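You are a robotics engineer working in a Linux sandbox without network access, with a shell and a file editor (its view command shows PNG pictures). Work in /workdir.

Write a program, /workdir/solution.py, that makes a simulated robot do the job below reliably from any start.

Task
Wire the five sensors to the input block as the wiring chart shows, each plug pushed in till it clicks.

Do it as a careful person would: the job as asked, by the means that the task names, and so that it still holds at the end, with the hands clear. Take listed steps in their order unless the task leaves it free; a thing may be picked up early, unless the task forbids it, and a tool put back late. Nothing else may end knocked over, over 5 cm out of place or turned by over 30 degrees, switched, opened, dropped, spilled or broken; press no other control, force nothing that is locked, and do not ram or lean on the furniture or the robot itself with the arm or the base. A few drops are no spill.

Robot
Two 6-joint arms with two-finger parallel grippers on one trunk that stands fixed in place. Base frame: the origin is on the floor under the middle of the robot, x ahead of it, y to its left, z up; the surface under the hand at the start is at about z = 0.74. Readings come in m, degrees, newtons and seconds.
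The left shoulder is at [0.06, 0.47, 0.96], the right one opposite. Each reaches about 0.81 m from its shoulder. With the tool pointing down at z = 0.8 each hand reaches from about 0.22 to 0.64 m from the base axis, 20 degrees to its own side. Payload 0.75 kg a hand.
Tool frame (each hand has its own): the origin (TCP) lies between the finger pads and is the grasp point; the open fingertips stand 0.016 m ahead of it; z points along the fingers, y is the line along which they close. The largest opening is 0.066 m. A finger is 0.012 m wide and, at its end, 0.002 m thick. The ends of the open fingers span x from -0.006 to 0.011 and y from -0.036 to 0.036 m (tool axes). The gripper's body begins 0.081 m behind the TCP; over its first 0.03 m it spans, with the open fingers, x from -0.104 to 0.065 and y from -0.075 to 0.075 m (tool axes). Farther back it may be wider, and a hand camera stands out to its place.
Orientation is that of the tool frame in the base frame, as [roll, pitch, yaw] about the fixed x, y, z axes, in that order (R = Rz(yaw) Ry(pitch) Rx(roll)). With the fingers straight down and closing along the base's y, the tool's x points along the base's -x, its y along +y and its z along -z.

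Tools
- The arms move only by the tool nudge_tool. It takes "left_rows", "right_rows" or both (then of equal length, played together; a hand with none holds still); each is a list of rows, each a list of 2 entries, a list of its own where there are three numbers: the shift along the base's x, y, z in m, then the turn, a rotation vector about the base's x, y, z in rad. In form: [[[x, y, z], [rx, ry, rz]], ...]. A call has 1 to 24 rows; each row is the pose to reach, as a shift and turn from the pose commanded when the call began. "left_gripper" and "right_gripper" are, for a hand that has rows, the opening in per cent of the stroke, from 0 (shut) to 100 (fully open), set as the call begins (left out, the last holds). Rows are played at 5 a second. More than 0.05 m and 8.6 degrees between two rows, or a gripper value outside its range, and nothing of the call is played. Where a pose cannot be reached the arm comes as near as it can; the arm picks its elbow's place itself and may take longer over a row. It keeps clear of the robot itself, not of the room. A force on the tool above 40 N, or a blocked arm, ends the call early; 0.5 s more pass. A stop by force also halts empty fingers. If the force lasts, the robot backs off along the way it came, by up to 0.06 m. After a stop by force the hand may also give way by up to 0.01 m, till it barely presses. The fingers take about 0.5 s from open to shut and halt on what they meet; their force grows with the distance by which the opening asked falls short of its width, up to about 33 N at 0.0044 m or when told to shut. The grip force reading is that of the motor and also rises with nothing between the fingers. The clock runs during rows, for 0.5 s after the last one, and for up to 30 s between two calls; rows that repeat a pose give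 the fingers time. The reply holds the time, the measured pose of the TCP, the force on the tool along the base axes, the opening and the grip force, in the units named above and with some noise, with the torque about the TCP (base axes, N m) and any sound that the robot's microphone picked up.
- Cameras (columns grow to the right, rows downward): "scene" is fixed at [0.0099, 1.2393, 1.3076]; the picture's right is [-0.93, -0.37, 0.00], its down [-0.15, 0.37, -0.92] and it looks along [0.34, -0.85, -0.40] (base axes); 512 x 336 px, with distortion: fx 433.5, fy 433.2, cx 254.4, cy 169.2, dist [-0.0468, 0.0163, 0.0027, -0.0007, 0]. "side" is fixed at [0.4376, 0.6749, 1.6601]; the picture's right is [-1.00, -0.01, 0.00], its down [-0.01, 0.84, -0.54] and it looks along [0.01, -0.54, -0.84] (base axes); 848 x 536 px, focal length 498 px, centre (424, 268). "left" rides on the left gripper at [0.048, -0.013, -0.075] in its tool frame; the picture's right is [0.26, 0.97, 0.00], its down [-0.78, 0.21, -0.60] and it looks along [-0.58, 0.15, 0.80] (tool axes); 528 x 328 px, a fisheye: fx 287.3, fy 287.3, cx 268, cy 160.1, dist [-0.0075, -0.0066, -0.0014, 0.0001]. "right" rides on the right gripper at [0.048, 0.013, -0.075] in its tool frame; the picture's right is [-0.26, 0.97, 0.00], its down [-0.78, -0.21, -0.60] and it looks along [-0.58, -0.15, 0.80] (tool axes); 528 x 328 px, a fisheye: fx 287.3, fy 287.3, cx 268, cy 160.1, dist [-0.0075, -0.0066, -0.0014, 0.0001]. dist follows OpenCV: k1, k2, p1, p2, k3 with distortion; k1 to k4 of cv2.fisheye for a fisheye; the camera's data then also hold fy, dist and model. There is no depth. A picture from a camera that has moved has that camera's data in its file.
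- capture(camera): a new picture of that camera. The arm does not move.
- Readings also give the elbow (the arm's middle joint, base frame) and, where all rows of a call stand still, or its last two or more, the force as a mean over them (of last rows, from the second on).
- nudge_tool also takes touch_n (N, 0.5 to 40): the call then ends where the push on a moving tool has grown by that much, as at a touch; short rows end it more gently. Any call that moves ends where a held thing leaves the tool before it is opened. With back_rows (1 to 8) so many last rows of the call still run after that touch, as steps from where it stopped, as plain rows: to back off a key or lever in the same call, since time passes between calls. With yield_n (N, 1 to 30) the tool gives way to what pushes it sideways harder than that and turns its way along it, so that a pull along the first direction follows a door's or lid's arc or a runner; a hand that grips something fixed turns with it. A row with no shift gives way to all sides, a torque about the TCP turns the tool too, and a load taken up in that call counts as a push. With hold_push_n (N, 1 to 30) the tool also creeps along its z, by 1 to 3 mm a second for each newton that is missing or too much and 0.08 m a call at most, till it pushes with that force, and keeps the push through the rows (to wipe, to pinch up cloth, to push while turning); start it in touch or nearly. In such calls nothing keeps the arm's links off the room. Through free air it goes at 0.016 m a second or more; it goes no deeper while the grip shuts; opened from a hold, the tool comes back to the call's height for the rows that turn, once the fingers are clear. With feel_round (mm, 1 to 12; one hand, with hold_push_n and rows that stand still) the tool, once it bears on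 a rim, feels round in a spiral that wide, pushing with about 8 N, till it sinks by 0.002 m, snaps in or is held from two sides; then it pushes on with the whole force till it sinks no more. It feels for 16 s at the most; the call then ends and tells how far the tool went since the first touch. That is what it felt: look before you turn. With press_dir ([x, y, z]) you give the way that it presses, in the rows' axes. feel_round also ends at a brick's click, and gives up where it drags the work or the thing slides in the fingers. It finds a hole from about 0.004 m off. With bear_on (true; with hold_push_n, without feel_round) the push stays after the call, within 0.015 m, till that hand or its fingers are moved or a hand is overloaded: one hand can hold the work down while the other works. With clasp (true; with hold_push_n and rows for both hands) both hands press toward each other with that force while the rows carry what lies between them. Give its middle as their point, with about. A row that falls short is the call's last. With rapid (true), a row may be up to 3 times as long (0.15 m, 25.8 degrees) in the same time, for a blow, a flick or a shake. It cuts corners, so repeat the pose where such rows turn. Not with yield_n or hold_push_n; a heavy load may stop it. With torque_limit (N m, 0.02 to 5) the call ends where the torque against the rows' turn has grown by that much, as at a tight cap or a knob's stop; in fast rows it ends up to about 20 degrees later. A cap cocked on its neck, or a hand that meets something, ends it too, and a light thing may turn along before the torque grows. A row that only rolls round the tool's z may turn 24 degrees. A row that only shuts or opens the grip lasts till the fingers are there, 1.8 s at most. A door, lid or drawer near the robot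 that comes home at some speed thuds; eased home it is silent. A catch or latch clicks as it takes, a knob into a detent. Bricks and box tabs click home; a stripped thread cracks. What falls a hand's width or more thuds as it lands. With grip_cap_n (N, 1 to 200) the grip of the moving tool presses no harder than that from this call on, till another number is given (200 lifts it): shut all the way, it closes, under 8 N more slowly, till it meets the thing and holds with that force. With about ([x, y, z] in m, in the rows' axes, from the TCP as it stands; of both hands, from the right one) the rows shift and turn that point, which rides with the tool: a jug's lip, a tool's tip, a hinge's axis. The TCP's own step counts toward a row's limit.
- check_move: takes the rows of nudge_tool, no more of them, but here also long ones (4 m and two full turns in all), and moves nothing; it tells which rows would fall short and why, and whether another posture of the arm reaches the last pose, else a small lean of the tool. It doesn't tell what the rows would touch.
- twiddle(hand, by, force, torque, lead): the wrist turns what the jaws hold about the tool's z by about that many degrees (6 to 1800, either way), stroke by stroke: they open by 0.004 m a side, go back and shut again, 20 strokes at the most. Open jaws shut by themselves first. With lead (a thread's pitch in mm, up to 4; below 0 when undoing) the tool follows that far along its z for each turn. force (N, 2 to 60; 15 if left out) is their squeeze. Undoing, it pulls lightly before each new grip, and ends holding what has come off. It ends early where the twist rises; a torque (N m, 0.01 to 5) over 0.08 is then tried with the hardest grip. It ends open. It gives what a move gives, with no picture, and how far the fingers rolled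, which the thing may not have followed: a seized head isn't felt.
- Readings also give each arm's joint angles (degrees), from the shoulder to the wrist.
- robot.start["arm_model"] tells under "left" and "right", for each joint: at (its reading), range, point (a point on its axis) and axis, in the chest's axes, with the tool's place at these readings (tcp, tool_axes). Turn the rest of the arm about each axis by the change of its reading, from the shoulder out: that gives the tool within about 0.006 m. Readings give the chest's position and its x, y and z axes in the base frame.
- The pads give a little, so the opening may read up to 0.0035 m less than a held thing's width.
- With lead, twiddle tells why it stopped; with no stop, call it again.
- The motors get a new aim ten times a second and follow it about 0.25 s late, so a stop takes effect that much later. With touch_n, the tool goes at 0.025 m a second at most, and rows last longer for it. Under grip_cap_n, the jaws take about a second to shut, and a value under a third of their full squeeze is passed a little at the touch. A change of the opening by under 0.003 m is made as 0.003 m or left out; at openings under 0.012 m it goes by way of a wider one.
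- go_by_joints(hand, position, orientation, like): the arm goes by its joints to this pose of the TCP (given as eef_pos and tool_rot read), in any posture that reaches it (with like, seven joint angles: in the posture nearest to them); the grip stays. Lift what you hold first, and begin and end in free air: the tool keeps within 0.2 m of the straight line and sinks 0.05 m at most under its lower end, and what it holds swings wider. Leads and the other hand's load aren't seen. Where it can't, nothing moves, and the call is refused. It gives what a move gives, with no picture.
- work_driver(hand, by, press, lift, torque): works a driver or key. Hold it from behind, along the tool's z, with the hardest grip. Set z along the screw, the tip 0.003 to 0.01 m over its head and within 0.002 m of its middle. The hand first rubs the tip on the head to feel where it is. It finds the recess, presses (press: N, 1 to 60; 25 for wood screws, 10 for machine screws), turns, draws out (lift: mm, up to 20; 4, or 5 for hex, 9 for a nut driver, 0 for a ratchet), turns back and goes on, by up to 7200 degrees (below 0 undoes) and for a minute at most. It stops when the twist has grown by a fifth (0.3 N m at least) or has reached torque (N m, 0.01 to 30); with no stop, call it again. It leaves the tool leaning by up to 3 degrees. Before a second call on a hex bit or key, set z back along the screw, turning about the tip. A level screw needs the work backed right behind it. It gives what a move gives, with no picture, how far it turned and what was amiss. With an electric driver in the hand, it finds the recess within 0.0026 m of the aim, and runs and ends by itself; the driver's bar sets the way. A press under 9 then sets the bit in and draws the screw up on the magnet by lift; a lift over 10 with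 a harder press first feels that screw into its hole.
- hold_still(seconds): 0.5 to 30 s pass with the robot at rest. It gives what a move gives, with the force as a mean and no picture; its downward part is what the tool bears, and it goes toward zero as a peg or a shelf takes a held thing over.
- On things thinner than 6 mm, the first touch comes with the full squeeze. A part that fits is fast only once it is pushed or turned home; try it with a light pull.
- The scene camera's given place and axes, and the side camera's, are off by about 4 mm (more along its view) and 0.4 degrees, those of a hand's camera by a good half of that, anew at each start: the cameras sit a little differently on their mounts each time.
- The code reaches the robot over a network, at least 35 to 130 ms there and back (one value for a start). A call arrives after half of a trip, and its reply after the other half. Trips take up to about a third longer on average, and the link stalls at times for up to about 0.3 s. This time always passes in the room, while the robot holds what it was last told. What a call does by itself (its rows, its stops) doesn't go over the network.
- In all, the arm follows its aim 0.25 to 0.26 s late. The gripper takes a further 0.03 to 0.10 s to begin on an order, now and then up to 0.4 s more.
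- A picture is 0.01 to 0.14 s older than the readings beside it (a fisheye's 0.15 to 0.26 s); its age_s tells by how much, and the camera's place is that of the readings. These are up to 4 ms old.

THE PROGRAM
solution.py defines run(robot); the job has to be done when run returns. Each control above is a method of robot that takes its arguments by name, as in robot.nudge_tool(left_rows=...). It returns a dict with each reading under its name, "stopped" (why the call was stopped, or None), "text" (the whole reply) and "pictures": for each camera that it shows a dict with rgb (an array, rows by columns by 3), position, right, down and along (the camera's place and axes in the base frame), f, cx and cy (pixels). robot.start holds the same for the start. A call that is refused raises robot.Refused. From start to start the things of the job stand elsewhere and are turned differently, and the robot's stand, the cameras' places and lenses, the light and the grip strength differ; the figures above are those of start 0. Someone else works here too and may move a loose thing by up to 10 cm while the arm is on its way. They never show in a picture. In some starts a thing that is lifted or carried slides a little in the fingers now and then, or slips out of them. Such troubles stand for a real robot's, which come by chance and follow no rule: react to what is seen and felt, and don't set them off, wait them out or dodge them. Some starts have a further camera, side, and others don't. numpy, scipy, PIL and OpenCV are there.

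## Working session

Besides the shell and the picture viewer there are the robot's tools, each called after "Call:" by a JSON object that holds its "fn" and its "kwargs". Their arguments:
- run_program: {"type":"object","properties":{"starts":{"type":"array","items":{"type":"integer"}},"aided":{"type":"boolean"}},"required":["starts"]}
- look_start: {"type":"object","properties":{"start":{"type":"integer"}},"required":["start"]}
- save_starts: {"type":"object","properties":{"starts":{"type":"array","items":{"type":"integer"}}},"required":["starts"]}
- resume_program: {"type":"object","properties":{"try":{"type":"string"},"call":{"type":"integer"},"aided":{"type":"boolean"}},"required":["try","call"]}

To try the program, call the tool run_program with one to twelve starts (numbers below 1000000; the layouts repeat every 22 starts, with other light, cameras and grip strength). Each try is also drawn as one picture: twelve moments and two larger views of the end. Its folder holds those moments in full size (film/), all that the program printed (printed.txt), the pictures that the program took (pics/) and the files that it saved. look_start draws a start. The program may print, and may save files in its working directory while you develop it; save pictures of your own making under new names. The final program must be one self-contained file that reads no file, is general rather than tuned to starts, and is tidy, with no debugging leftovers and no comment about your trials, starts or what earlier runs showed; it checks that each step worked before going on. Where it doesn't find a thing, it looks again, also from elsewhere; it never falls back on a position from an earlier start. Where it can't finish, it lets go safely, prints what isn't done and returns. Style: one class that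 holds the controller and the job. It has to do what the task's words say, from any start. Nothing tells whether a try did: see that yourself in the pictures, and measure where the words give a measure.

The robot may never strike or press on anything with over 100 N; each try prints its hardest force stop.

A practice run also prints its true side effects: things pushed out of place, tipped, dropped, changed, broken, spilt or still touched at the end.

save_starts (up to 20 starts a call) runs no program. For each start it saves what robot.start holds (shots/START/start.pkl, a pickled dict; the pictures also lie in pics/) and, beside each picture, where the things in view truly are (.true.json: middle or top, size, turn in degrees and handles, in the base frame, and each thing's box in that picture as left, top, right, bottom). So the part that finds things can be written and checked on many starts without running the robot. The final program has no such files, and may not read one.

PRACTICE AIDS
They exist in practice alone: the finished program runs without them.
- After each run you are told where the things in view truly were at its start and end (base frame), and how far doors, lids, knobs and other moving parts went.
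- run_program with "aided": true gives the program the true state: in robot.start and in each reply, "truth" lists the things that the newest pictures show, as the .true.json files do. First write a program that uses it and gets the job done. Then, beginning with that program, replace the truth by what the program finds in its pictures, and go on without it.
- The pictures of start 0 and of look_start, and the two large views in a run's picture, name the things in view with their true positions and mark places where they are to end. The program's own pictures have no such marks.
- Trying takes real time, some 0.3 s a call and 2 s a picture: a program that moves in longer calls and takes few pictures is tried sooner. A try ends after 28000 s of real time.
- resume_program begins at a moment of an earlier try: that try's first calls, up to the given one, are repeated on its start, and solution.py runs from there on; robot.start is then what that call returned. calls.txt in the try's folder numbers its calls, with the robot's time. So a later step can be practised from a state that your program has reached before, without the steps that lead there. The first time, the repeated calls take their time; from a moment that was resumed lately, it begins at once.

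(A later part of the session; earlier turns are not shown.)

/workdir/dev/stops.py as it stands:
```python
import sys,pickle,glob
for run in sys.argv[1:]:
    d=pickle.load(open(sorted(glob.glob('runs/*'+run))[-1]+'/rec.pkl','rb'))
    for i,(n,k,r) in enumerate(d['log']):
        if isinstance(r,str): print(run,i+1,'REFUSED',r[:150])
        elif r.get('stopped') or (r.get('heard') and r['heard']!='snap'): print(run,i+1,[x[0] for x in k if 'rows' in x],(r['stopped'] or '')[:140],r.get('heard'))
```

```bash
cd /workdir && sed -n 420,860p dev/main.py
```

```text
    return distinct(plugs)


def distinct(plugs):
    """The best of each group of finds that claim the same plug body."""
    kept = []
    for plug in sorted(plugs, key=lambda plug: -plug.score):
        body = plug.place + np.outer([-0.012, -0.004, 0.004], heading(plug.yaw))
        if all(np.linalg.norm(body[:, None] - other, axis=-1).min() > 0.009 for _, other in kept):
            kept.append((plug, body))
    return [plug for plug, _ in kept]


def apart(plug, other):
    return np.linalg.norm(plug.place - other.place)


def displaced(plugs, others):
    """The plugs that lie where none of the others lay."""
    return [plug for plug in plugs if all(apart(plug, other) > 0.005 for other in others)]


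def clutter_at(plug, u, v):
    """Whether something lies on the table at u ahead of a plug's middle and v to its left."""
    clutter = (1 - plug.top.tones[..., 1]) * plug.top.table
    return read_map(plug.top, clutter, [*plug.place[:2], plug.yaw], u, v).reshape(u.shape)


def straddling(plug):
    """The best place to lower the open fingers beside a plug."""
    options = []
    for along in (-0.004, -0.007, -0.010, -0.001, 0.002):
        cost, inner = 40 * abs(along + 0.004) + 5 * max(0, 0.86 - plug.score), []
        for side in (1, -1):
            u, v = np.meshgrid(along + np.arange(-7, 8) * CELL, np.arange(0.0075, 0.0201, CELL / 2))
            blocked = np.r_[np.sort(clutter_at(plug, u, side * v), axis=1)[:, -2] > 0.55, True]
            first = blocked[:5].argmin()
            room = (first + blocked[first:].argmax()) * CELL / 2 + 0.0005
            cost += 4 * max(0, 1 - room / 0.008) ** 2
            inner.append(np.clip(0.0055 + room / 2, 0.0085, 0.012))
        options.append(Record(cost=cost, along=along, shift=(inner[0] - inner[1]) / 2, opening=sum(inner), run=0))
    return min(options, key=lambda option: option.cost)


def raking(plug):
    """The best place to lower the shut fingers ahead of a plug's pin, whence they rake leads off it as they run back."""
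    u, v = grid(0.007, 0.006, CELL)
    options = [Record(cost=0.4 + 15 * (run - 0.038) + 12 * np.mean(clutter_at(plug, u + run - 0.004, v) > 0.55),
                      along=-0.004, shift=0, opening=0.024, run=run) for run in np.arange(0.038, 0.065, 0.003)]
    return min(options, key=lambda option: option.cost)


def plug_ends(view, place, axis):
    """How far the two ends of a plug's dark part are seen ahead of where they would be at a place, and how sharply."""
    behind = (view.place - place) @ axis
    above = view.place - place - behind * axis
    height = np.linalg.norm(above)
    u, v = grid(0.045, 0.001, 0.00025)
    patch, _ = sample(view, view.rgb, place + u[..., None] * axis + v[..., None] * np.cross(axis, above / height))
    rise = np.gradient(cv2.GaussianBlur(np.log(np.abs(patch).max(-1).mean(0) + 12)[None], (0, 0), 2.5)[0])
    ends = []
    for along, radius, sign in ((-0.025, 0.0025, -1), (0.0075, 0.0068, 1)):
        shift = u[0] - along - (along - behind) * radius / (height - radius)
        edge = sign * rise * (abs(shift) < 0.006)
        ends.append((shift[edge.argmax()], edge.max()))
    return np.transpose(ends)


def lead_contrast(view, face, slot):
    """How much a white lead stands out, from the table and from the dark boot, where a seated plug would end."""
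    u, out = np.meshgrid(slot + np.arange(-9, 10) * CELL, [0.034, 0.036, 0.038, 0.0445, 0.0465, 0.0485])
    blue, seen = sample(view, view.rgb[..., 2] + 12, on_face(face, u, 0, -out))
    boot, lead = blue[:3].mean(0), blue[3:].min(0)
    return np.max(lead[6:13] / np.max([lead[:7], lead[12:], 1.5 * boot[6:13]], 0)) if seen.all() else 0


def hand_points(opening):
    """Points that outline the gripper, in the tool frame; the first twelve are on the fingertips."""
    points = [[x, y * side, TIP[2] - rise] for rise in (0, 0.012, 0.025, 0.04, 0.052, 0.065) for side in (1, -1)
              for x in (-0.0016 - max(0.2 * rise, 0.7 * rise - 0.02), TIP[0], 0.0088 + 0.33 * rise)
              for y in (opening / 2, opening / 2 + 0.002 + 0.3 * rise)]
    for z in (-0.081, -0.111):
        points += [[x, y, z] for x in (-0.025, 0.025) for y in np.linspace(-0.075, 0.075, 7)]
        points += [[x, y, z] for x in (-0.104, -0.078, -0.052, 0.065) for y in (-0.035, 0, 0.035)]
    return np.array(points)


def finger_outline(side):
    """Points on the edges of the open fingers' inner faces, in the tool frame."""
    points = []
    for y, front, rear in ((-side, 0.085, 0.359), (side, 0.20, 0.308)):
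        corners = np.array([[-0.0016 - 0.03 * front, -0.014], [-0.0016, 0.016],
                            [0.0088, 0.016], [0.0088 + 0.02 * rear, -0.004]])
        for a, b, count in zip(corners, corners[1:], (10, 6, 10)):
            points += [[x, 0.0333 * y, z] for x, z in a + np.linspace(0.15, 0.85, count)[:, None] * (b - a)]
    return np.array(points)


# ---------------------------------------------------------------- controller and job

class Wiring:
    def __init__(self, robot):
        self.robot = robot
        self.left, self.right = self.make_arm('left', 1, 'rail'), self.make_arm('right', -1, 'block')
        self.arms = (self.left, self.right)
        self.faces, self.chart, self.clicks, self.missed = {}, None, 0, []
        self.read(robot.start)

    # ------------------------------------------------------------ moving

    def make_arm(self, name, side, device):
        start = self.robot.start
        given, chest = start['arm_model'][name], np.array(start['chest position'])
        low, high = np.radians(given['range'])[JOINTS].T
        lines = np.array(given['axis'])[JOINTS]
        model = Record(q=np.radians(given['at'])[JOINTS], low=low + 0.008, high=high - 0.008,
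                       lines=lines / np.linalg.norm(lines, axis=1)[:, None],
                       points=np.array(given['point'])[JOINTS] + chest,
                       tcp=np.array(given['tcp']) + chest, axes=square_up(given['tool_axes']).T)
        return Record(name=name, side=side, device=device, model=model, offset=np.zeros(6), lag=np.zeros(6),
                      camera=None, mount=np.zeros(3), twist=np.zeros(3), free=None, studied=[],
                      table=None, plugs=[], others=[], slot=None, prices={}, tries=[], filled=[], held=None, stray=None)

    def other(self, arm):
        return self.right if arm is self.left else self.left

    def read(self, reply):
        """Take in the readings; arm.tcp and arm.axes are corrected by the calibration."""
        self.reply = reply
        for arm in self.arms:
            coarse = np.radians(reply[arm.name + '_joint angles'])[JOINTS]
            axes = Rotation.from_euler('xyz', reply[arm.name + '_tool_rot'], degrees=True).as_matrix()
            fine = inverse(arm.model, np.array(reply[arm.name + '_eef_pos']), axes, coarse)
            arm.q = fine if fine is not None and np.abs(fine - coarse).max() < DEG else coarse
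            arm.tcp, arm.axes, _ = forward(arm.model, arm.q + arm.offset)
            arm.gap = reply[arm.name + '_finger_gap']

    def angles(self, arm, tcp=None, angles=None):
        """Yaw, tilt and roll, with the yaw taken within the range of the last joint."""
        tcp, angles = (arm.tcp, angles_of(arm.axes)) if tcp is None else (tcp, np.array(angles, float))
        out = tcp - arm.model.points[0]
        neutral = np.arctan2(out[1], out[0])
        angles[0] = neutral + wrap(angles[0] - neutral)
        return angles

    def steps_to(self, arm, tcp, angles, pace):
        turn = self.angles(arm, tcp, angles) - self.angles(arm)
        return int(np.ceil(max(np.linalg.norm(tcp - arm.tcp) / 0.03, np.linalg.norm(turn) / (6 * DEG), 0.01) / pace))

    def path(self, arm, tcp, angles, count):
        """Joint readings along the straight way to a pose, or None if the arm cannot follow it."""
        start, end = self.angles(arm), self.angles(arm, tcp, angles)
        q, way = arm.q + arm.offset, []
        for part in np.arange(1, count + 1) / count:
            q = inverse(arm.model, arm.tcp + part * (tcp - arm.tcp), attitude(*(start + part * (end - start))), q)
            if q is None:
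                return None
            way.append(q - arm.offset)
        return way

    def play(self, aims, **options):
        """Play each arm's joint aims as rows; arm.lag is how far the aim then lies beyond the joints."""
        for arm, way in aims:
            origin, axes, _ = forward(arm.model, arm.q + arm.lag)
            options[arm.name + '_rows'] = [[(tcp - origin).tolist(), turn_between(axes, turned).tolist()]
                                           for tcp, turned, _ in (forward(arm.model, q) for q in way)]
        self.read(self.robot.nudge_tool(**options))
        self.clicks += 'snap' in str(self.reply.get('heard'))
        for arm, way in aims:
            arm.lag = np.zeros(6) if self.reply['stopped'] else way[-1] - arm.q
        for arm in self.arms:
            if arm.held and arm.gap < 0.003:
                arm.stray, arm.held = self.held_place(arm), None
                raise RuntimeError(f'a plug slipped out of the {arm.name} hand')
        return not self.reply['stopped']

    def aim(self, arm, target, count):
        """Lead the joints' aim evenly to a target, however far the arm stays behind it."""
        return self.play([(arm, [*np.linspace(arm.q + arm.lag, target, count + 1)[1:], target, target])])

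    def follow(self, ways, **options):
        """Follow joint paths, leading each joint by the slack that its friction takes up."""
        aims, before = [], []
        for arm, way in ways:
            band = np.maximum(DEAD_BAND, np.abs(arm.lag)) if len(way) < 4 else DEAD_BAND
            lags = [arm.lag]
            for step in np.diff([arm.q, *way], axis=0):
                lags.append(np.clip(lags[-1] + 10 * step, -band, band))
            aims.append((arm, np.add(way, lags[1:])))
            before.append((arm, arm.q, lags[-1], np.abs(way - arm.q).max(0)))
        if not self.play(aims, **options):
            return False
        for arm, was, lag, travel in before:
            moved = (np.abs(arm.q - was) > 0.12 * DEG) | (travel > 2 * DEG)
            arm.lag = np.where(moved, np.clip(lag, -DEAD_BAND, DEAD_BAND),
                               np.clip(arm.lag, -2 * DEAD_BAND, 2 * DEAD_BAND))
        return True

    def move(self, *goals, pace=1., **options):
        """Take arms straight to their goals (arm, tcp, angles) together."""
        count = max(self.steps_to(*goal, pace) for goal in goals)
        ways = [(goal[0], self.path(*goal, count)) for goal in goals]
        if any(way is None for _, way in ways):
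            return False
        if count > 22:
            return (self.follow([(arm, way[:20]) for arm, way in ways], **options)
                    and self.move(*goals, pace=pace, **options))
        return self.follow([(arm, way + way[-1:] * 2) for arm, way in ways], **options)

    # ------------------------------------------------------------ looking and calibrating

    def look(self, arm):
        """A picture of the hand's camera, placed by the calibration."""
        picture = self.robot.capture(camera=arm.name)['pictures'][arm.name]
        if arm.camera is None:
            tcp, axes, _ = forward(arm.model, arm.q)
            arm.camera = dict(f=picture['f'], centre=np.array([picture['cx'], picture['cy']]),
                              lens=np.r_[picture['dist'][::-1], 1], seat=axes.T @ (picture['position'] - tcp),
                              seat_axes=axes.T @ square_up([picture['right'], picture['down'], picture['along']]).T)
        view = Record(rgb=picture['rgb'].astype(np.float32), free=arm.free, q=arm.q, **arm.camera)
        return self.place_view(arm, view, arm.offset, arm.twist)

    @staticmethod
    def place_view(arm, view, offset, twist):
        tcp, axes, _ = forward(arm.model, view.q + offset)
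        view.place, view.axes = tcp + axes @ (view.seat + arm.mount), axes @ view.seat_axes @ spin(twist)
        return view

    def learn_fingers(self, arm, views):
        """Find what the open fingers hide, and from their outline how the camera sits on the hand."""
        light = cv2.GaussianBlur(np.max([view.rgb.max(-1) for view in views], 0), (0, 0), 0.7)
        dark = light < 0.42 * np.median(light[:70, 200:330])
        _, parts, stats, _ = cv2.connectedComponentsWithStats(cv2.erode((~dark).astype(np.uint8), np.ones((5, 5))))
        between = binary_fill_holes(parts == 1 + stats[1:, cv2.CC_STAT_AREA].argmax())
        arm.free = cv2.erode(between.astype(np.uint8), np.ones((3, 3)))
        edge = cv2.GaussianBlur(distance_transform_edt(~dark) - distance_transform_edt(dark), (0, 0), 1)
        camera = Record(**{**vars(views[0]), 'place': views[0].seat, 'axes': views[0].seat_axes})
        outline = finger_outline(arm.side)
        misfit = lambda mount: np.r_[map_coordinates(edge, project(camera, outline - mount).T[::-1], order=1,
                                                     mode='nearest'), mount / 0.003]
        for loss in ('soft_l1', 'cauchy'):
            arm.mount = least_squares(misfit, arm.mount, loss=loss, x_scale=1e-3).x
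        for view in views:
            view.free = arm.free
            self.place_view(arm, view, arm.offset, arm.twist)

    def adjust(self, arm):
        """Fit the joints' reading errors and the device's place to all marks seen. Gives the misfit in pixels."""
        spread = np.array([0.3, 0.6, 0.6, 2.5, 2.5, 2.5, 0.2, 0.2, 0.2]) * DEG

        def misfit(x):
            errors = [project(self.place_view(arm, view, x[:6], x[6:9]), on_face(x[9:], *view.marks.T[:3]))
                      - view.marks[:, 3:] for view in arm.studied]
            return np.r_[np.concatenate(errors).ravel() / 0.5, x[:9] / spread]

        x = least_squares(misfit, np.r_[arm.offset, arm.twist, self.face(arm)], loss='soft_l1', x_scale=0.01).x
        arm.offset, arm.twist, self.faces[arm.device] = x[:6], x[6:9], x[9:]
        self.read(self.reply)
        return 0.5 * np.median(np.abs(misfit(x)))

    def study(self, arm, view):
        """Add a picture of the arm's device to its calibration, if it shows enough marks."""
        for reach in (0.014, 0.006):
            marks = face_marks(view, arm.device, self.face(arm), reach)
            if len(marks) < 3:
                break
            view.marks = marks
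            arm.studied = [seen for seen in arm.studied if seen is not view] + [view]
            self.adjust(arm)
        print(arm.name, len(marks), self.face(arm).round(4), np.degrees(arm.offset).round(2))  # dev

    def calibrated(self, arm):
        """Whether many marks were seen, those at both ends of the device among them, and all agree."""
        slots = [mark[0] for view in arm.studied for mark in view.marks]
        ends = SLOTS[arm.device][[0, -1]]
        print('calibrated', arm.name, len(slots), [slots.count(end) for end in ends], slots and self.adjust(arm))  # dev
        return len(slots) >= 20 and all(end in slots for end in ends) and self.adjust(arm) < 0.8

    def face_goal(self, arm, u, distance, height, yaw):
        """A goal from which the camera faces the point u of the arm's device."""
        yaw = self.face(arm)[2] + yaw * DEG
        tcp = on_face(self.face(arm), u, height) - distance * heading(yaw)
        return self.first_free((arm, tcp, (yaw, tilt * DEG, -arm.side * roll * DEG))
                               for tilt, roll in ((9, 0), (12, 12), (15, 24), (20, 36)))

    def overlook(self, arms, x, spread, tilt):
        """Pictures from high over the table, with the hands that far to either side."""
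        self.move(*[(arm, np.array([x, 0.06 + arm.side * spread, 1.0]), (0, tilt * DEG, 0)) for arm in arms],
                  **{arm.name + '_gripper': 100 for arm in arms})
        return [self.look(arm) for arm in arms]

    def locate_device(self, arm, view):
        """Begin the arm's calibration afresh with a picture, if its device is found there."""
        arm.offset, arm.twist, arm.studied = np.zeros(6), np.zeros(3), []
        self.read(self.reply)
        score, face = find_face(self.place_view(arm, view, arm.offset, arm.twist), arm.device, view.place[1])
        print(arm.name, arm.mount.round(4), score, face)  # dev
        if score > 0.55:
            self.faces[arm.device] = face
            self.study(arm, view)
        return bool(arm.studied)

    def find_devices(self):
        """Find the sensor rail and the input block, and calibrate each arm on its device."""
        pictures = [self.overlook(self.arms, *pose) for pose in ((0.38, 0.27, -25), (0.33, 0.27, 5), (0.31, 0.2, 28))]
        for arm, views in zip(self.arms, zip(*pictures)):
            self.learn_fingers(arm, views)
        arms, views = self.arms, pictures[-1]
        for spread, tilt in ((0.33, 25), (0.13, 25), (0.25, 38), (0.42, 15), (0.2, 20), (0.3, 10)):
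            found = [arm for arm, view in zip(arms, views) if self.locate_device(arm, view)]
            for shot in ((0, 0.20, 0.13, 0), (0, 0.16, 0.10, 30), (0, 0.16, 0.10, -30), (0, 0.12, 0.07, 0),
                         (0.07, 0.08, 0.045, 0), (-0.07, 0.08, 0.045, 0)):
                goals = [goal for goal in (self.face_goal(arm, *shot) for arm in found) if goal]
                if goals and self.move(*goals):
                    for arm, _, _ in goals:
                        self.study(arm, self.look(arm))
            arms = [arm for arm in arms if not self.calibrated(arm)]
            if not arms:
                return
            views = self.overlook(arms, 0.3, spread, tilt)
        raise RuntimeError(f'the {arms[0].device} was not found')

    def study_chart(self):
        """Read from the chart which input each sensor goes to."""
        arm, front = self.left, self.faces['rail'][0]
        digits = block_digits(self.right.studied, self.faces['block'])
        self.move(self.rest(self.left), self.rest(self.right))
        for back, aside, z, tilt in ((0.18, 0.03, 1.08, 18), (0.13, 0.08, 1.1, 12), (0.25, -0.03, 1.04, 26)):
            views = []
            for yaw in (10, -10, -30):
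                if self.move((arm, np.array([front - back, self.middle() + aside, z]), (yaw * DEG, tilt * DEG, 0))):
                    views.append(self.look(arm))
            score, foot = find_chart(views) if views else (0, None)
            inputs = read_chart(views, foot, digits) if score > 0.5 else None
            if inputs is not None:
                self.chart = foot
                self.move(self.rest(arm))
                return inputs
        raise RuntimeError('the wiring chart could not be read')

    # ------------------------------------------------------------ places

    def face(self, arm):
        return self.faces[arm.device]

    def middle(self):
        return (self.faces['rail'][1] + self.faces['block'][1]) / 2

    def outward(self, arm, place):
        """How far a place is from the middle, on the arm's side."""
        return arm.side * (place[1] - self.middle())

    def rest(self, arm):
        return arm, np.array([min(self.face(arm)[0] - 0.17, 0.38), self.middle() + arm.side * 0.3, 0.98]), (0, 0, 0)

    def mouth(self, arm, slot):
        return on_face(self.face(arm), SLOTS[arm.device][slot], 0)

    def clear(self, tcp, angles, opening, margin=0.004):
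        """Whether the gripper keeps off the devices, their plugs, the chart and the robot's stand in this pose."""
        points = tcp + hand_points(opening) @ attitude(*angles).T
        margin = np.where(np.arange(len(points)) < 24, margin / 4, margin)
        height = points[:, 2] - TABLE

        def local(face, middle=0):
            out = points[:, :2] - face[:2]
            return np.abs(out @ heading(face[2] - np.pi / 2)[:2] - middle), out @ heading(face[2])[:2]

        hit = (points[:, 0] < STAND_FRONT) & (points[:, 2] < STAND_TOP)
        for arm in self.arms:
            plugs = [(SLOTS[arm.device][slot], PLUG_BOX) for slot in arm.filled]
            for middle, (half, front, back, top) in [(0, box) for box in BOXES[arm.device]] + plugs:
                u, w = local(self.face(arm), middle)
                hit |= (u < half + margin) & (w > front - margin) & (w < back + margin) & (height < top + margin)
        if self.chart is not None:
            u, w = local(self.chart)
            hit |= (u < 0.23) & (height < 0.28) & (w > height * np.tan(CHART_LEAN) - 0.015)
        return not hit.any()

    def reachable(self, arm, tcp, angles):
        """Whether the arm has this pose with its elbow and wrist well bent."""
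        model = arm.model
        wrist = tcp + attitude(*angles) @ model.axes.T @ (model.points[4] - model.tcp)
        span = np.linalg.norm(model.points[[1, 4]] - model.points[2], axis=1).sum()
        if not 0.2 < np.linalg.norm(wrist - model.points[1]) < span - 0.012:
            return False
        home = Record(model=model, q=model.q, offset=0, tcp=model.tcp, axes=model.axes)
        way = self.path(home, tcp, angles, 5)
        return way is not None and way[-1][4] > 11 * DEG

    def first_free(self, goals, opening=STROKE):
        """The first of these goals that is in reach and clear of everything."""
        return next((goal for goal in goals if self.clear(*goal[1:], opening) and self.reachable(*goal)), None)

    def travel(self, goal, opening=None):
        """Go to a goal high enough to pass over plugs, leads and devices."""
        arm, tcp, angles = goal
        options = {} if opening is None else {arm.name + '_gripper': 100 * opening / STROKE}
        start, end = self.angles(arm), self.angles(*goal)
        for rise in (0, 0.04, 0.09):
            level = max(min(arm.tcp[2], tcp[2]), TABLE + 0.08) + rise
            corners = [np.r_[point[:2], max(point[2], level)] for point in (arm.tcp, tcp)]
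            if all(self.clear(corners[0] + part * (corners[1] - corners[0]), start + part * (end - start),
                              max(arm.gap, opening or 0)) for part in np.linspace(0.05, 0.95, 12)):
                break
        if corners[0][2] > arm.tcp[2] + 0.004:
            self.move((arm, corners[0], start))
        if corners[1][2] > tcp[2] + 0.004:
            self.move((arm, corners[1], end), **options)
        if self.move(goal, **options):
            return True
        return not self.reply['stopped'] and self.move(self.rest(arm)) and self.move(goal, **options)

    # ------------------------------------------------------------ finding plugs

    def gaze(self, arm, target, yaw, distance):
        """A goal from which the camera looks down on a point of the table, with the camera's top towards yaw."""
        sight = np.array([-0.42, 0.14 * arm.side, 0.9]) * distance
        seat = np.array([0.048, -0.013 * arm.side, -0.075])
        leans = sorted(product((-22, -35, -8, 8), (0, 12, -12, 24, -24)), key=lambda a: abs(a[0] + 22) + abs(a[1]))
        leans = [(yaw, tilt * DEG, roll * DEG) for tilt, roll in leans]
        return self.first_free((arm, target - attitude(*angles) @ (seat + sight), angles) for angles in leans)

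    def plugs_in(self, top):
        """The loose plugs that a top view shows."""
        plugs = find_plugs(top)
        for arm in self.arms:
            taken = [on_face(self.face(arm), SLOTS[arm.device][slot], 0, w) for slot in arm.filled for w in (-0.013, -0.03)]
            for place in taken + ([self.held_place(arm)] if arm.held else []):
                image = top.camera + (place - top.camera) * (PLUG_Z - top.camera[2]) / (place[2] - top.camera[2])
                plugs = [plug for plug in plugs if np.linalg.norm(plug.place - image) > 0.016]
        return plugs

    def survey(self, *arms):
        """Find the loose plugs that are for each arm, from more places while some are missing or doubtful."""
        for arm in arms:
            arm.plugs = []
        for index, (back, out) in enumerate(SURVEY):
            for arm in arms:
                if index > 1 and sum(plug.score > 0.75 for plug in arm.plugs) + len(arm.filled) >= len(SENSORS):
                    continue
```

```bash
cd /workdir && sed -n 860,1293p dev/main.py
```

```text
                    continue
                target = np.array([self.face(arm)[0] - back, self.middle() + arm.side * out, PLUG_Z])
                goal = self.gaze(arm, target, arm.side * 90 * DEG, 0.36)
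                if goal and self.travel(goal, STROKE):
                    top = top_view(self.look(arm), self.faces, target, (0.17, 0.22))
                    arm.plugs = distinct(arm.plugs + [plug for plug in self.plugs_in(top) if self.outward(
                        arm, plug.place + 0.15 * heading(plug.yaw)) > 0])
                    arm.table = arm.table if index and arm.table else top
        for arm in arms:  # dev
            print('survey', arm.name, [(*p.place[:2].round(3).tolist(), round(p.yaw / DEG), round(p.score, 2)) for p in arm.plugs])  # dev

    def look_closely(self, arm, plug):
        """The same plug as seen from close above, or None if it is not there any more."""
        goal = self.gaze(arm, plug.place, plug.yaw, 0.22) or self.gaze(arm, plug.place, arm.side * 90 * DEG, 0.25)
        if not goal or not self.travel(goal, STROKE):
            return None
        plugs = self.plugs_in(top_view(self.look(arm), self.faces, plug.place, (0.07, 0.07)))
        return next((seen for seen in plugs if apart(seen, plug) < 0.009), None)

    def find_partner(self, arm, across):
        """Draw the other hand's plug outward, and that far across, and see which plug on this side follows it."""
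        other, before = self.other(arm), arm.plugs
        self.move(self.shift_goal(other, [across, other.side * TUG, 0]), pace=0.4, touch_n=26)
        self.survey(arm)
        moved = [(new.place - old.place, new) for new in displaced(arm.plugs, before)
                 for old in displaced(before, arm.plugs) if apart(new, old) < 1.5 * TUG]
        moved = sorted(((other.side * shift[1], new) for shift, new in moved), key=lambda pair: -pair[0])
        print('tug', [(round(a, 4), round(np.linalg.norm(b.place - self.held_place(other)), 3)) for a, b in moved])  # dev
        taut = [(shift, new) for shift, new in moved if shift > 0.4 * TUG
                and abs(np.linalg.norm(new.place - self.held_place(other)) - LEAD_SPAN) < 0.025]
        if taut and all(new is taut[0][1] or shift < 0.65 * taut[0][0] for shift, new in taut):
            return taut[0][1]
        return None

    def find_stray(self, arm):
        """The plug that the hand has lost or laid down: the one that none of the other loose plugs accounts for."""
        self.survey(arm)
        for plug in displaced(arm.plugs, arm.others):
            if np.linalg.norm(plug.place - arm.stray) < 0.015:
                return plug
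        gaps = np.reshape([apart(a, b) for a, b in product(arm.plugs, arm.others)], (len(arm.plugs), len(arm.others)))
        known = linear_sum_assignment(gaps)[0]
        surplus = [plug for index, plug in enumerate(arm.plugs) if index not in known]
        return surplus[0] if len(surplus) == 1 and len(arm.plugs) + len(arm.filled) == len(SENSORS) else None

    # ------------------------------------------------------------ taking plugs

    def price_tilts(self, arm):
        """How ill each tilt of the hand on a plug suits the socket that the plug is for."""
        prices = {}
        for tilt in TILTS:
            place = TIP - [0, 0, 0.006] + 0.004 * attitude(0, tilt, 0)[0]
            roll = self.socket_roll(arm, Record(place=place, tilt=tilt - DEG), 50)
            if roll is not None:
                prices[tilt] = (roll / (35 * DEG)) ** 2 + ((tilt - TILTS[0]) / (25 * DEG)) ** 2
        if not prices:
            raise RuntimeError(f'a socket of the {arm.device} is out of reach')
        arm.prices = {tilt: min(prices.get(tilt, np.inf) - min(prices.values()), 3 + abs(tilt)) for tilt in TILTS}

    def plan_grasp(self, arm, plug):
        """The cheapest way to take a plug, if possible with the hand tilted as its socket needs."""
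        leans = sorted((arm.prices[tilt] + (roll / (16 * DEG)) ** 2 + (roll / (22 * DEG)) ** 8, tilt, roll)
                       for tilt, roll in product(TILTS, np.array([0, 6, -6, 12, -12, 18, -18, 24, -24]) * DEG))
        for way in sorted((straddling(plug), raking(plug)), key=lambda way: way.cost):
            hindrance = way.cost + 2 * sum(apart(plug, missed) < 0.005 for missed in self.missed)
            point = plug.place + way.along * heading(plug.yaw) + way.shift * heading(plug.yaw + np.pi / 2)
            for (price, tilt, roll), width in product(leans, (way.opening, min(way.opening, 0.019))):
                angles, run = (plug.yaw, tilt, roll), way.run * heading(plug.yaw)
                axes = attitude(*angles)
                depth = (PLUG_Z - TABLE + ((hand_points(width)[:12] - TIP) @ axes.T)[:, 2].min()) / -axes[2, 2]
                tcp, up = point - axes @ (TIP - [0, 0, depth]), axes[:, 2] / axes[2, 2]
                if (depth > (0.0022 if width > 0.019 else 0.0012)
                        and all(self.clear(tcp + shift, angles, width) for shift in (0, run))
                        and all(self.reachable(arm, tcp + shift, angles) for shift in (0, run + 0.07 * up))):
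                    return Record(hindrance=hindrance, price=price, tcp=tcp, up=up, run=run, angles=angles, opening=width)
        return Record(hindrance=np.inf, price=np.inf)

    def grip(self, arm, opening):
        self.follow([(arm, [arm.q] * 2)], **{arm.name + '_gripper': 100 * opening / STROKE})

    def held_place(self, arm):
        return arm.tcp + arm.axes @ arm.held.place

    def held_ends(self, arm):
        view = self.look(arm)
        view.tag, view.held, view.gap = 'held', arm.held, arm.gap  # dev
        return plug_ends(view, self.held_place(arm), arm.axes @ arm.held.axis)[0]

    def firm(self, arm):
        """Whether the plug still sits in the fingers as it was taken; a lead may hide one of its ends."""
        slide = self.held_ends(arm) - arm.held.ends
        print('firm', arm.name, (slide * 1e3).round(1), arm.gap)  # dev
        return GRIP_GAPS[0] < arm.gap < GRIP_GAPS[1] and np.abs(slide).min() < 0.001

    def finger_height(self, arm):
        return (arm.tcp + hand_points(arm.gap)[:12] @ arm.axes.T)[:, 2].min() - TABLE

    def descend(self, arm, plan):
        """Bring the open fingers down on the table about a plug; False where they stop on something."""
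        free = max(self.reply[arm.name + '_ft_force'][2], 2)

        def lower(shift, rise, slack, pace):
            for again in range(3):
                self.move((arm, plan.tcp + shift + rise * plan.up, plan.angles), pace=pace, touch_n=20)
                height, force = arm.tcp[2] - plan.tcp[2], self.reply[arm.name + '_ft_force'][2]
                if again: print('  deeper', again, rise, ((arm.tcp - plan.tcp - shift) * 1e3).round(1), round(force - free), arm.gap)  # dev
                if height < rise + slack or force > free + 6:
                    break
            return height < rise + max(slack, 0.0055 - rise, 0.0035)

        if not all(lower(plan.run, *stage) for stage in ((0.033, 0.006, 0.7), (0.015, 0.0035, 0.3), (0.005, 0.0035, 0.25))):
            return False
        if plan.run.any():
            lower(plan.run, 0.0015, 0.0015, 0.25)
            self.grip(arm, plan.opening)
            for part in (0.5, 0.1):
                lower(part * plan.run, 0.0015, 0.0015, 0.2)
        return lower(0, -0.0005, 0.0018, 0.25)

    def pick(self, arm, plug, limit=np.inf):
        """Take a plug by its body and draw it off the table and the device, if its hindrance is under limit."""
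        seen = self.look_closely(arm, plug)
        plan = seen and self.plan_grasp(arm, seen)
        print('pick', arm.name, seen and (seen.place.round(4), round(seen.yaw / DEG), round(seen.score, 2)), plan and (round(plan.hindrance, 2), round(plan.price, 2), plan.price < 99 and (np.degrees(plan.angles).round(), plan.opening, round(np.linalg.norm(plan.run), 3))))  # dev
        self.missed.append(plug)
        if not (plan and plan.hindrance < limit and self.travel(
                (arm, plan.tcp + plan.run + 0.07 * plan.up, plan.angles), 0.002 if plan.run.any() else plan.opening)):
            return False
        if self.descend(arm, plan):
            height = self.finger_height(arm)  # dev
            self.grip(arm, 0)
            print('  lowest', round(height, 4), 'gap', arm.gap, np.round(self.reply[arm.name + '_ft_force']))  # dev
        if not GRIP_GAPS[0] < arm.gap < GRIP_GAPS[1]:
            print('MISSED', arm.name, arm.gap)  # dev
            self.let_go(arm)
            return False
        place = arm.axes.T @ (seen.place - arm.tcp)
        tilt = self.angles(arm)[1]
        arm.held = Record(place=place * [1, 0, 1], tilt=tilt, axis=attitude(0, tilt, 0)[0])
        ends = self.held_ends(arm)
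        ahead = np.clip(np.median([*ends, 0]), -0.003, 0.003)
        arm.held.place, arm.held.ends = arm.held.place + ahead * arm.held.axis, ends - ahead
        print('  place', (place * 1e3).round(1), 'ends', (ends * 1e3).round(1))  # dev
        arm.others, arm.stray, self.missed = [loose for loose in arm.plugs if loose is not plug], None, self.missed[:-1]
        if self.other(arm).held:
            self.move(self.shift_goal(self.other(arm), [0, arm.side * 0.02, 0]), pace=0.5)
        self.move(self.shift_goal(arm, 0.018 * plan.up), pace=0.5, **{arm.name + '_gripper': 0})
        if self.standoff(arm) < 0.07:
            self.move(self.shift_goal(arm, [self.standoff(arm) - 0.075, 0, 0]), pace=0.4)
        return True

    def let_go(self, arm):
        """Open the fingers a little and draw them off the plug."""
        arm.held = None
        self.grip(arm, 0.024)
        self.move(self.shift_goal(arm, -0.035 * arm.axes[:, 2]), pace=0.5)

    def ease(self, arm, plug):
        """A cost that is low for a plug that is free now, but that wired leads will cover or push off the table."""
        plan, back = self.plan_grasp(arm, plug), self.face(arm)[0] - plug.place[0]
        return (5 * np.hypot(back / 0.27, self.outward(arm, plug.place) / 0.38) - 60 * max(0, back - 0.21)
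                - 150 * max(0, 0.05 - back) + 0.6 * plan.hindrance + 0.15 * plan.price + 3 * (1 - plug.score))

    def take_first_end(self):
        """Take a plug of any loose lead."""
        self.left.stray = self.right.stray = None
        self.survey(*self.arms)
        offers = [(arm, plug) for arm in self.arms for plug in arm.plugs]
        if not offers:
            raise LookupError('no loose plug was found')
        self.pick(*min(offers, key=lambda offer: self.ease(*offer)))

    def take_other_end(self, arm):
        """Take the free plug of the lead that the other hand holds or has plugged in."""
        other = self.other(arm)
        if arm.stray is not None:
            plug = self.find_stray(arm)
            print('stray', arm.name, arm.stray.round(3), plug and plug.place.round(3))  # dev
            if not plug and not other.held:
                raise LookupError(f'a plug for the {arm.device} was not found')
            if (plug and self.pick(arm, plug)) or not other.held:
                return
            y = (plug.place if plug else arm.stray)[1] + other.side * (LEAD_SPAN - 0.07)
            self.carry(self.outward_goal(other, np.array([self.face(other)[0] - 0.12, y, PLUG_Z + 0.018])))
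            arm.stray = None
            self.survey(arm)
        plug, across = arm.plugs[0] if len(arm.plugs) == 1 == len(SENSORS) - len(arm.filled) else None, 0
        for turn, limit in enumerate((1.5, 2.5, 4.5, 6.5, 9)):
            if turn or not plug:
                plug = self.find_partner(arm, across)
            if plug and self.plan_grasp(arm, plug).hindrance < limit:
                if any(self.pick(arm, plug, limit + extra) for extra in (1, 3)):
                    return
            if self.outward(other, self.held_place(other)) > 0.5:
                break
            back = np.clip(0.26 - self.face(arm)[0] + plug.place[0], 0.08, 0.2) if plug else 0.13
            across = np.clip(self.standoff(other) - back, -TUG, TUG)
        self.put_down(other)
        self.missed.append(Record(place=other.stray))

    # ------------------------------------------------------------ carrying plugs

    def standoff(self, arm):
        return self.face(arm)[0] - self.held_place(arm)[0]

    def shift_goal(self, arm, shift):
        return arm, arm.tcp + shift, self.angles(arm)

    @staticmethod
    def carry_goal(arm, held, place, yaw, roll):
        """The goal that puts a plug, held that way, level at a place."""
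        angles = (yaw, held.tilt, roll)
        return arm, place - attitude(*angles) @ held.place, angles

    def outward_goal(self, arm, place):
        """A goal that puts the held plug at a place, pointing away from the other hand."""
        goals = [self.carry_goal(arm, arm.held, place, arm.side * 90 * DEG, roll * DEG) for roll in (0, 12, -12, 24, -24)]
        return self.first_free(goals, 0.024) or goals[0]

    def carry(self, *goals, **options):
        """Carry the held plugs to their goals, high enough to pass over those that are plugged in."""
        self.move(*[self.shift_goal(arm, [min(0, self.standoff(arm) - 0.05), -arm.side * 0.01,
                                          CARRY_Z - self.held_place(arm)[2]]) for arm, _, _ in goals], pace=0.6)
        above = [(arm, np.r_[tcp[:2], CARRY_Z - (attitude(*angles) @ arm.held.place)[2]], angles)
                 for arm, tcp, angles in goals]
        return self.move(*above, pace=0.8, **options) and self.move(*goals, pace=0.6, **options)

    def put_down(self, arm):
        """Set the held plug on the table below it."""
        arm.stray = np.r_[self.held_place(arm)[:2], PLUG_Z]
        sink = min(self.held_place(arm)[2] - PLUG_Z, self.finger_height(arm)) - 0.002
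        self.move(self.shift_goal(arm, [0, 0, -sink]), pace=0.4, touch_n=20)
        self.let_go(arm)

    def lay_down(self, arm):
        """Lay the held plug where it can be taken anew, with its lead so straight that it stays there."""
        other = self.other(arm)
        if other.slot in other.filled:
            outs = [LEAD_SPAN - 0.13 - self.outward(other, self.mouth(other, other.slot))]
        else:
            outs = [0.33, 0.39, 0.45]

        def cost(place):
            spot = Record(place=place, yaw=arm.side * 90 * DEG, score=1, top=arm.table)
            bare = read_map(arm.table, arm.table.tones[..., 1] * arm.table.seen, [*place[:2], spot.yaw],
                            *grid(0.03, 0.016, 0.002))
            plan = self.plan_grasp(arm, spot)
            return plan.hindrance + plan.price + 15 * (1 - bare.mean()) + 3 * self.outward(arm, place)

        place = min((np.array([self.face(arm)[0] - back, self.middle() + arm.side * out, PLUG_Z])
                     for back in np.arange(0.08, 0.19, 0.015) for out in outs), key=cost) + [0, 0, 0.018]
        print('LAY DOWN', arm.name, place.round(3))  # dev
        goals = [self.outward_goal(arm, place)]
        if other.held:
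            goals.append(self.outward_goal(other, place + [0, other.side * (LEAD_SPAN - 0.05), 0]))
        self.carry(*goals, touch_n=28)
        self.put_down(arm)

    # ------------------------------------------------------------ plugging in

    def socket_roll(self, arm, held, most=55):
        """The least roll with which a plug held that way can be pushed into the arm's socket, or None."""
        ahead = heading(self.face(arm)[2])
        for roll in -arm.side * np.arange(0, most + 1 if held.tilt > 5 * DEG else 0, 3) * DEG:
            _, tcp, angles = self.carry_goal(arm, held, self.mouth(arm, arm.slot) - SEATED * ahead, self.face(arm)[2], roll)
            if self.clear(tcp, angles, 0.024, 0.002) and self.reachable(arm, tcp + 0.005 * ahead, angles):
                return roll
        return None

    def socket_goal(self, arm, out, miss=(0, 0)):
        """The goal that holds the plug's middle that far before the arm's socket, and to its right and above it."""
        place = on_face(self.face(arm), SLOTS[arm.device][arm.slot] + miss[0], miss[1], -out)
        return self.carry_goal(arm, arm.held, place, self.face(arm)[2], arm.held.roll)

    def socket_offset(self, arm):
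        """How far the held plug's middle is to the right of its socket, above it and before it."""
        offset, yaw = self.held_place(arm) - self.mouth(arm, arm.slot), self.face(arm)[2]
        return np.array([offset @ heading(yaw - np.pi / 2), offset[2], -offset @ heading(yaw)])

    @staticmethod
    def best_aim(arm):
        """Where beside a socket's measured middle the pin is likeliest to enter, going by this arm's tries."""
        spots = np.dstack(grid(0.004, 0.004, 0.00025)).reshape(-1, 2)
        near = lambda spot, spread: np.exp(-0.5 * np.sum((spots - spot) ** 2, 1) / spread ** 2)
        belief = near(0, 0.0014)
        for spot, entered, held in arm.tries:
            blame = 0.9 if held is arm.held else 0.5
            belief *= 0.3 + 0.7 * near(spot, 0.0015) if entered else 1 - blame * near(spot, 0.0014)
        return spots[belief.argmax()]

    def push(self, arm):
        """Steer the plug into its socket and push ever harder till it clicks; a plug on the rim is not forced.

        Gives 'click', 'rim', or 'stuck' where the hand went on past the rim without a click.
        """
        ahead, miss, clicks = heading(self.face(arm)[2]), self.best_aim(arm), self.clicks

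        def joints(out):
            way = self.path(*self.socket_goal(arm, out, miss), 2)
            return way[-1] if way else arm.q

        jacobian = forward(arm.model, joints(0.02) + arm.offset)[2]
        lead = np.clip(np.linalg.solve(jacobian, np.r_[ahead, 0, 0, 0]) / 0.5, -1, 1) * DEAD_BAND
        for out in (0.033, 0.0305, 0.028):
            self.aim(arm, joints(out) + lead, 2)
            lead += 0.55 * np.clip(joints(out) - arm.q, -0.5 * DEG, 0.5 * DEG)
            self.note(arm, out)  # dev
        offsets = [self.socket_offset(arm)]

        def press(force):
            load = jacobian[:3].T @ ahead * force / STIFFNESS
            self.aim(arm, joints(np.clip(offsets[-1][2] - 0.0015, 0.012, 0.022)) + lead + load, 3)
            offsets.append(self.socket_offset(arm))
            self.note(arm, force)  # dev

        for force in (0, 5, 10, 14, 18, 22, 26, 30, 33):
            press(force)
            if self.clicks > clicks:
                press(14)
                break
            if self.reply['stopped'] or (force >= 14 and offsets[-1][2] > RIM):
                break
        self.aim(arm, arm.q, 2)
        result = 'click' if self.clicks > clicks else 'stuck' if offsets[-1][2] < RIM - 0.003 else 'rim'
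        if result != 'stuck':
            arm.tries.append((offsets[0][:2], result == 'click', arm.held))
        print('try', arm.name, (miss * 1e3).round(1), (offsets[0] * 1e3).round(1), result, round(offsets[-1][2], 4), force)  # dev
        return result

    def note(self, arm, step):  # dev
        print('push', arm.name, arm.slot, step, (self.reply['stopped'] or '')[30:60], self.reply.get('heard') or '', ((self.held_place(arm) - self.mouth(arm, arm.slot)) * 1e3).round(1), np.degrees(self.angles(arm) - self.socket_goal(arm, 0)[2]).round(1), np.round(self.reply[arm.name + '_ft_force']))  # dev
  # dev
    def push_home(self, arm):
        """Push the held plug into its socket, aiming a little aside where it does not go in."""
        for _ in range(4):
            result = self.push(arm)
            if result == 'click':
                return True
            print('NO CLICK', arm.name, result)  # dev
            for out in (0.05, 0.037):
                self.move(self.socket_goal(arm, out), pace=0.3)
            if result == 'stuck' or not self.firm(arm):
                break
        return False

    def plug_in(self, arms):
        """Bring the held plugs to their sockets and push them home, or lay down one that is badly held."""
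        for arm in arms:
            arm.held.roll = self.socket_roll(arm, arm.held)
            if arm.held.roll is None:
                return self.lay_down(arm)
        if not self.carry(*[self.socket_goal(arm, 0.048) for arm in arms]):
            return self.put_down(next((arm for arm in arms if arm.name in str(self.reply['stopped'])), arms[0]))
        self.move(*[self.socket_goal(arm, 0.037) for arm in arms], pace=0.3)
        for arm in arms:
            if not self.firm(arm):
                return self.lay_down(arm)
        for arm in arms:
            if not self.push_home(arm):
                return self.lay_down(arm)
            arm.filled.append(arm.slot)
            self.let_go(arm)

    def recheck(self, arm):
        """Look at the arm's sockets, and strike off those whose plugs have come out again."""
        goals = [self.face_goal(arm, u, 0.08, 0.08, 0) for u in (-0.085, 0, 0.085)]
        views = [self.look(arm) for goal in goals if goal and self.travel(goal, STROKE)]
        print('recheck', arm.name, [[round(float(lead_contrast(view, self.face(arm), u)), 2) for u in SLOTS[arm.device]] for view in views])  # dev
        for slot in list(arm.filled):
            contrasts = [lead_contrast(view, self.face(arm), SLOTS[arm.device][slot]) for view in views]
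            if 0 < max(contrasts, default=0) < 1.2:
                arm.filled.remove(slot)
                arm.stray, arm.others = self.mouth(arm, slot), []
        self.travel(self.rest(arm))

    # ------------------------------------------------------------ the job

    def wire(self, sensor, socket):
        """Connect a sensor and an input with one lead; the next step follows from what the hands hold."""
        self.left.slot, self.right.slot, self.missed = sensor, socket, []
        trouble = 'the lead could not be taken and plugged in'
        for _ in range(20):
            busy = [arm for arm in self.arms if arm.slot not in arm.filled]
            empty = [arm for arm in busy if not arm.held]
            if not busy:
                return
            for arm in busy:
                self.price_tilts(arm)
            try:
                if len(empty) == 2:
                    self.take_first_end()
                elif empty:
                    self.take_other_end(*empty)
                else:
                    self.plug_in(busy)
            except RuntimeError as error:
                trouble = error
                print('TROUBLE', error)  # dev
        raise RuntimeError(trouble)

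    def withdraw(self):
        """Set down what the hands still hold and take them clear of the work."""
        for arm in self.arms:
            with suppress(RuntimeError):
                if arm.held:
                    self.put_down(arm)
        for arm in self.arms:
            if len(self.faces) == 2:
                self.travel(self.rest(arm), STROKE)

    def work(self):
        """Wire the leads in the order of the inputs, so that no seated plug is in the way of the leaning hand."""
        inputs = [None] * len(SENSORS)
        try:
            self.find_devices()
            inputs = self.study_chart()
            for _ in range(3):
                for sensor in np.argsort(inputs):
                    print('=====', list(SENSORS)[sensor], inputs[sensor] + 1)  # dev
                    self.wire(sensor, inputs[sensor])
                for arm in self.arms:
                    self.recheck(arm)
                if all(len(arm.filled) == len(SENSORS) for arm in self.arms):
                    break
        except (RuntimeError, LookupError, self.robot.Refused) as error:
            print(f'Stopped: {error}.')
        self.withdraw()
        for sensor, name in enumerate(SENSORS):
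            if sensor not in self.left.filled or inputs[sensor] not in self.right.filled:
                print(f'Not wired: {name}.')


def run(robot):
    Wiring(robot).work()
```

```bash
cd /workdir && cp dev/main.py dev/main_v6.py && cat dev/wrap.py && grep -v '# dev$' dev/main.py > /tmp/sol.py && awk 'length>120 {print FNR": "length": "$0}' /tmp/sol.py; cat /tmp/e.py; cat sum.sh; cat lg.sh; ls; ls tries 2>/dev/null | tail -5
```

```text
import sys; sys.path.insert(0,'/workdir/dev')
import main, rec, traceback, numpy as np
def run(robot):
    r=rec.Rec(robot); w=main.Wiring(r); views=[]; log=open('log.txt','w')
    def say(*a):
        print(f'[{len(r.log)}]',*a,file=log,flush=True)
        if str(a[0]).startswith(('Not','Stopped','TROUBLE','LAY','MISSED','NO CLICK','stray')): print(f'[{len(r.log)}]',*a)
    main.print=say
    look=w.look
    def look2(arm,*a,**k):
        v=look(arm,*a,**k); views.append((len(r.log),arm.name,v)); return v
    w.look=look2
    move=w.move
    def move2(*g,**k):
        n=len(r.log); ok=move(*g,**k)
        main.print('   move',len(r.log)-n,ok,[(a.name,p.round(3).tolist(),np.degrees(o).round().tolist(),((a.tcp-p)*1e3).round(1).tolist()) for a,p,o in g],w.reply['stopped'] or '',w.reply.get('heard','')); return ok
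    w.move=move2
    try: w.work()
    except Exception: traceback.print_exc(file=sys.stdout)
    finally:
        r.save(dict(faces=w.faces,chart=w.chart,arms=[{k:v for k,v in vars(a).items() if k not in('studied','plugs','others','table')} for a in w.arms],views=[(i,n,{k:x for k,x in vars(v).items() if k not in('rgb','free')}) for i,n,v in views]))
464: 121:     """The best place to lower the shut fingers ahead of a plug's pin, whence they rake leads off it as they run back."""
843: 124:             taken = [on_face(self.face(arm), SLOTS[arm.device][slot], 0, w) for slot in arm.filled for w in (-0.013, -0.03)]
927: 122:                     return Record(hindrance=hindrance, price=price, tcp=tcp, up=up, run=run, angles=angles, opening=width)
960: 124:         if not all(lower(plan.run, *stage) for stage in ((0.033, 0.006, 0.7), (0.015, 0.0035, 0.3), (0.005, 0.0035, 0.25))):
1060: 122:         goals = [self.carry_goal(arm, arm.held, place, arm.side * 90 * DEG, roll * DEG) for roll in (0, 12, -12, 24, -24)]
1107: 124:             _, tcp, angles = self.carry_goal(arm, held, self.mouth(arm, arm.slot) - SEATED * ahead, self.face(arm)[2], roll)
s=open('/workdir/dev/main.py').read()
def rep(a,b,n=1):
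    global s
    assert s.count(a)==n,(a,s.count(a))
    s=s.replace(a,b)
def cut(a,b,new):
    global s
    i=s.index(a); j=s.index(b,i); s=s[:i]+new+s[j:]
def save(): open('/workdir/dev/main.py','w').write(s)
#!/bin/bash
# sum.sh batch : one line of near-failure counts per run
for r in runs/$1_*; do f=$r/log.txt
echo "${r#runs/} tugs $(grep -c '\] tug' $f) empty $(grep -c 'tug \[\]' $f) picks $(grep -c '\] pick' $f) none $(grep -c 'pick [a-z]* None' $f) rakes $(grep '\] pick' $f | grep -vc 'float64(0.0)))$\|None') missed $(grep -c MISSED $f) noclick $(grep -c 'NO CLICK' $f) lay $(grep -c LAY $f) trouble $(grep -c TROUBLE $f) calib $(grep -c calibrated $f) rechecks $(grep -c recheck $f)"; done
python3 dev/stops.py $(cd runs; ls -d $1_*) | cut -c1-150
#!/bin/bash
# lg.sh run [pattern]
f=$(ls -d runs/*$1 | tail -1)/log.txt
grep -v "   move" $f | sed 's/np.float64//g; s/array//g; s/; the commanded pose is now the measured one//; s/stopped in row [0-9]* (\(left\|right\) hand)://' | sed -E 's/([0-9]\.[0-9]{4})[0-9]+/\1/g' | grep -E "${2:-.}" | cut -c1-${3:-230}
dev
lg.sh
mont.py
pics
runs
shots
show.py
solution.py
start0
sum.sh
v
```

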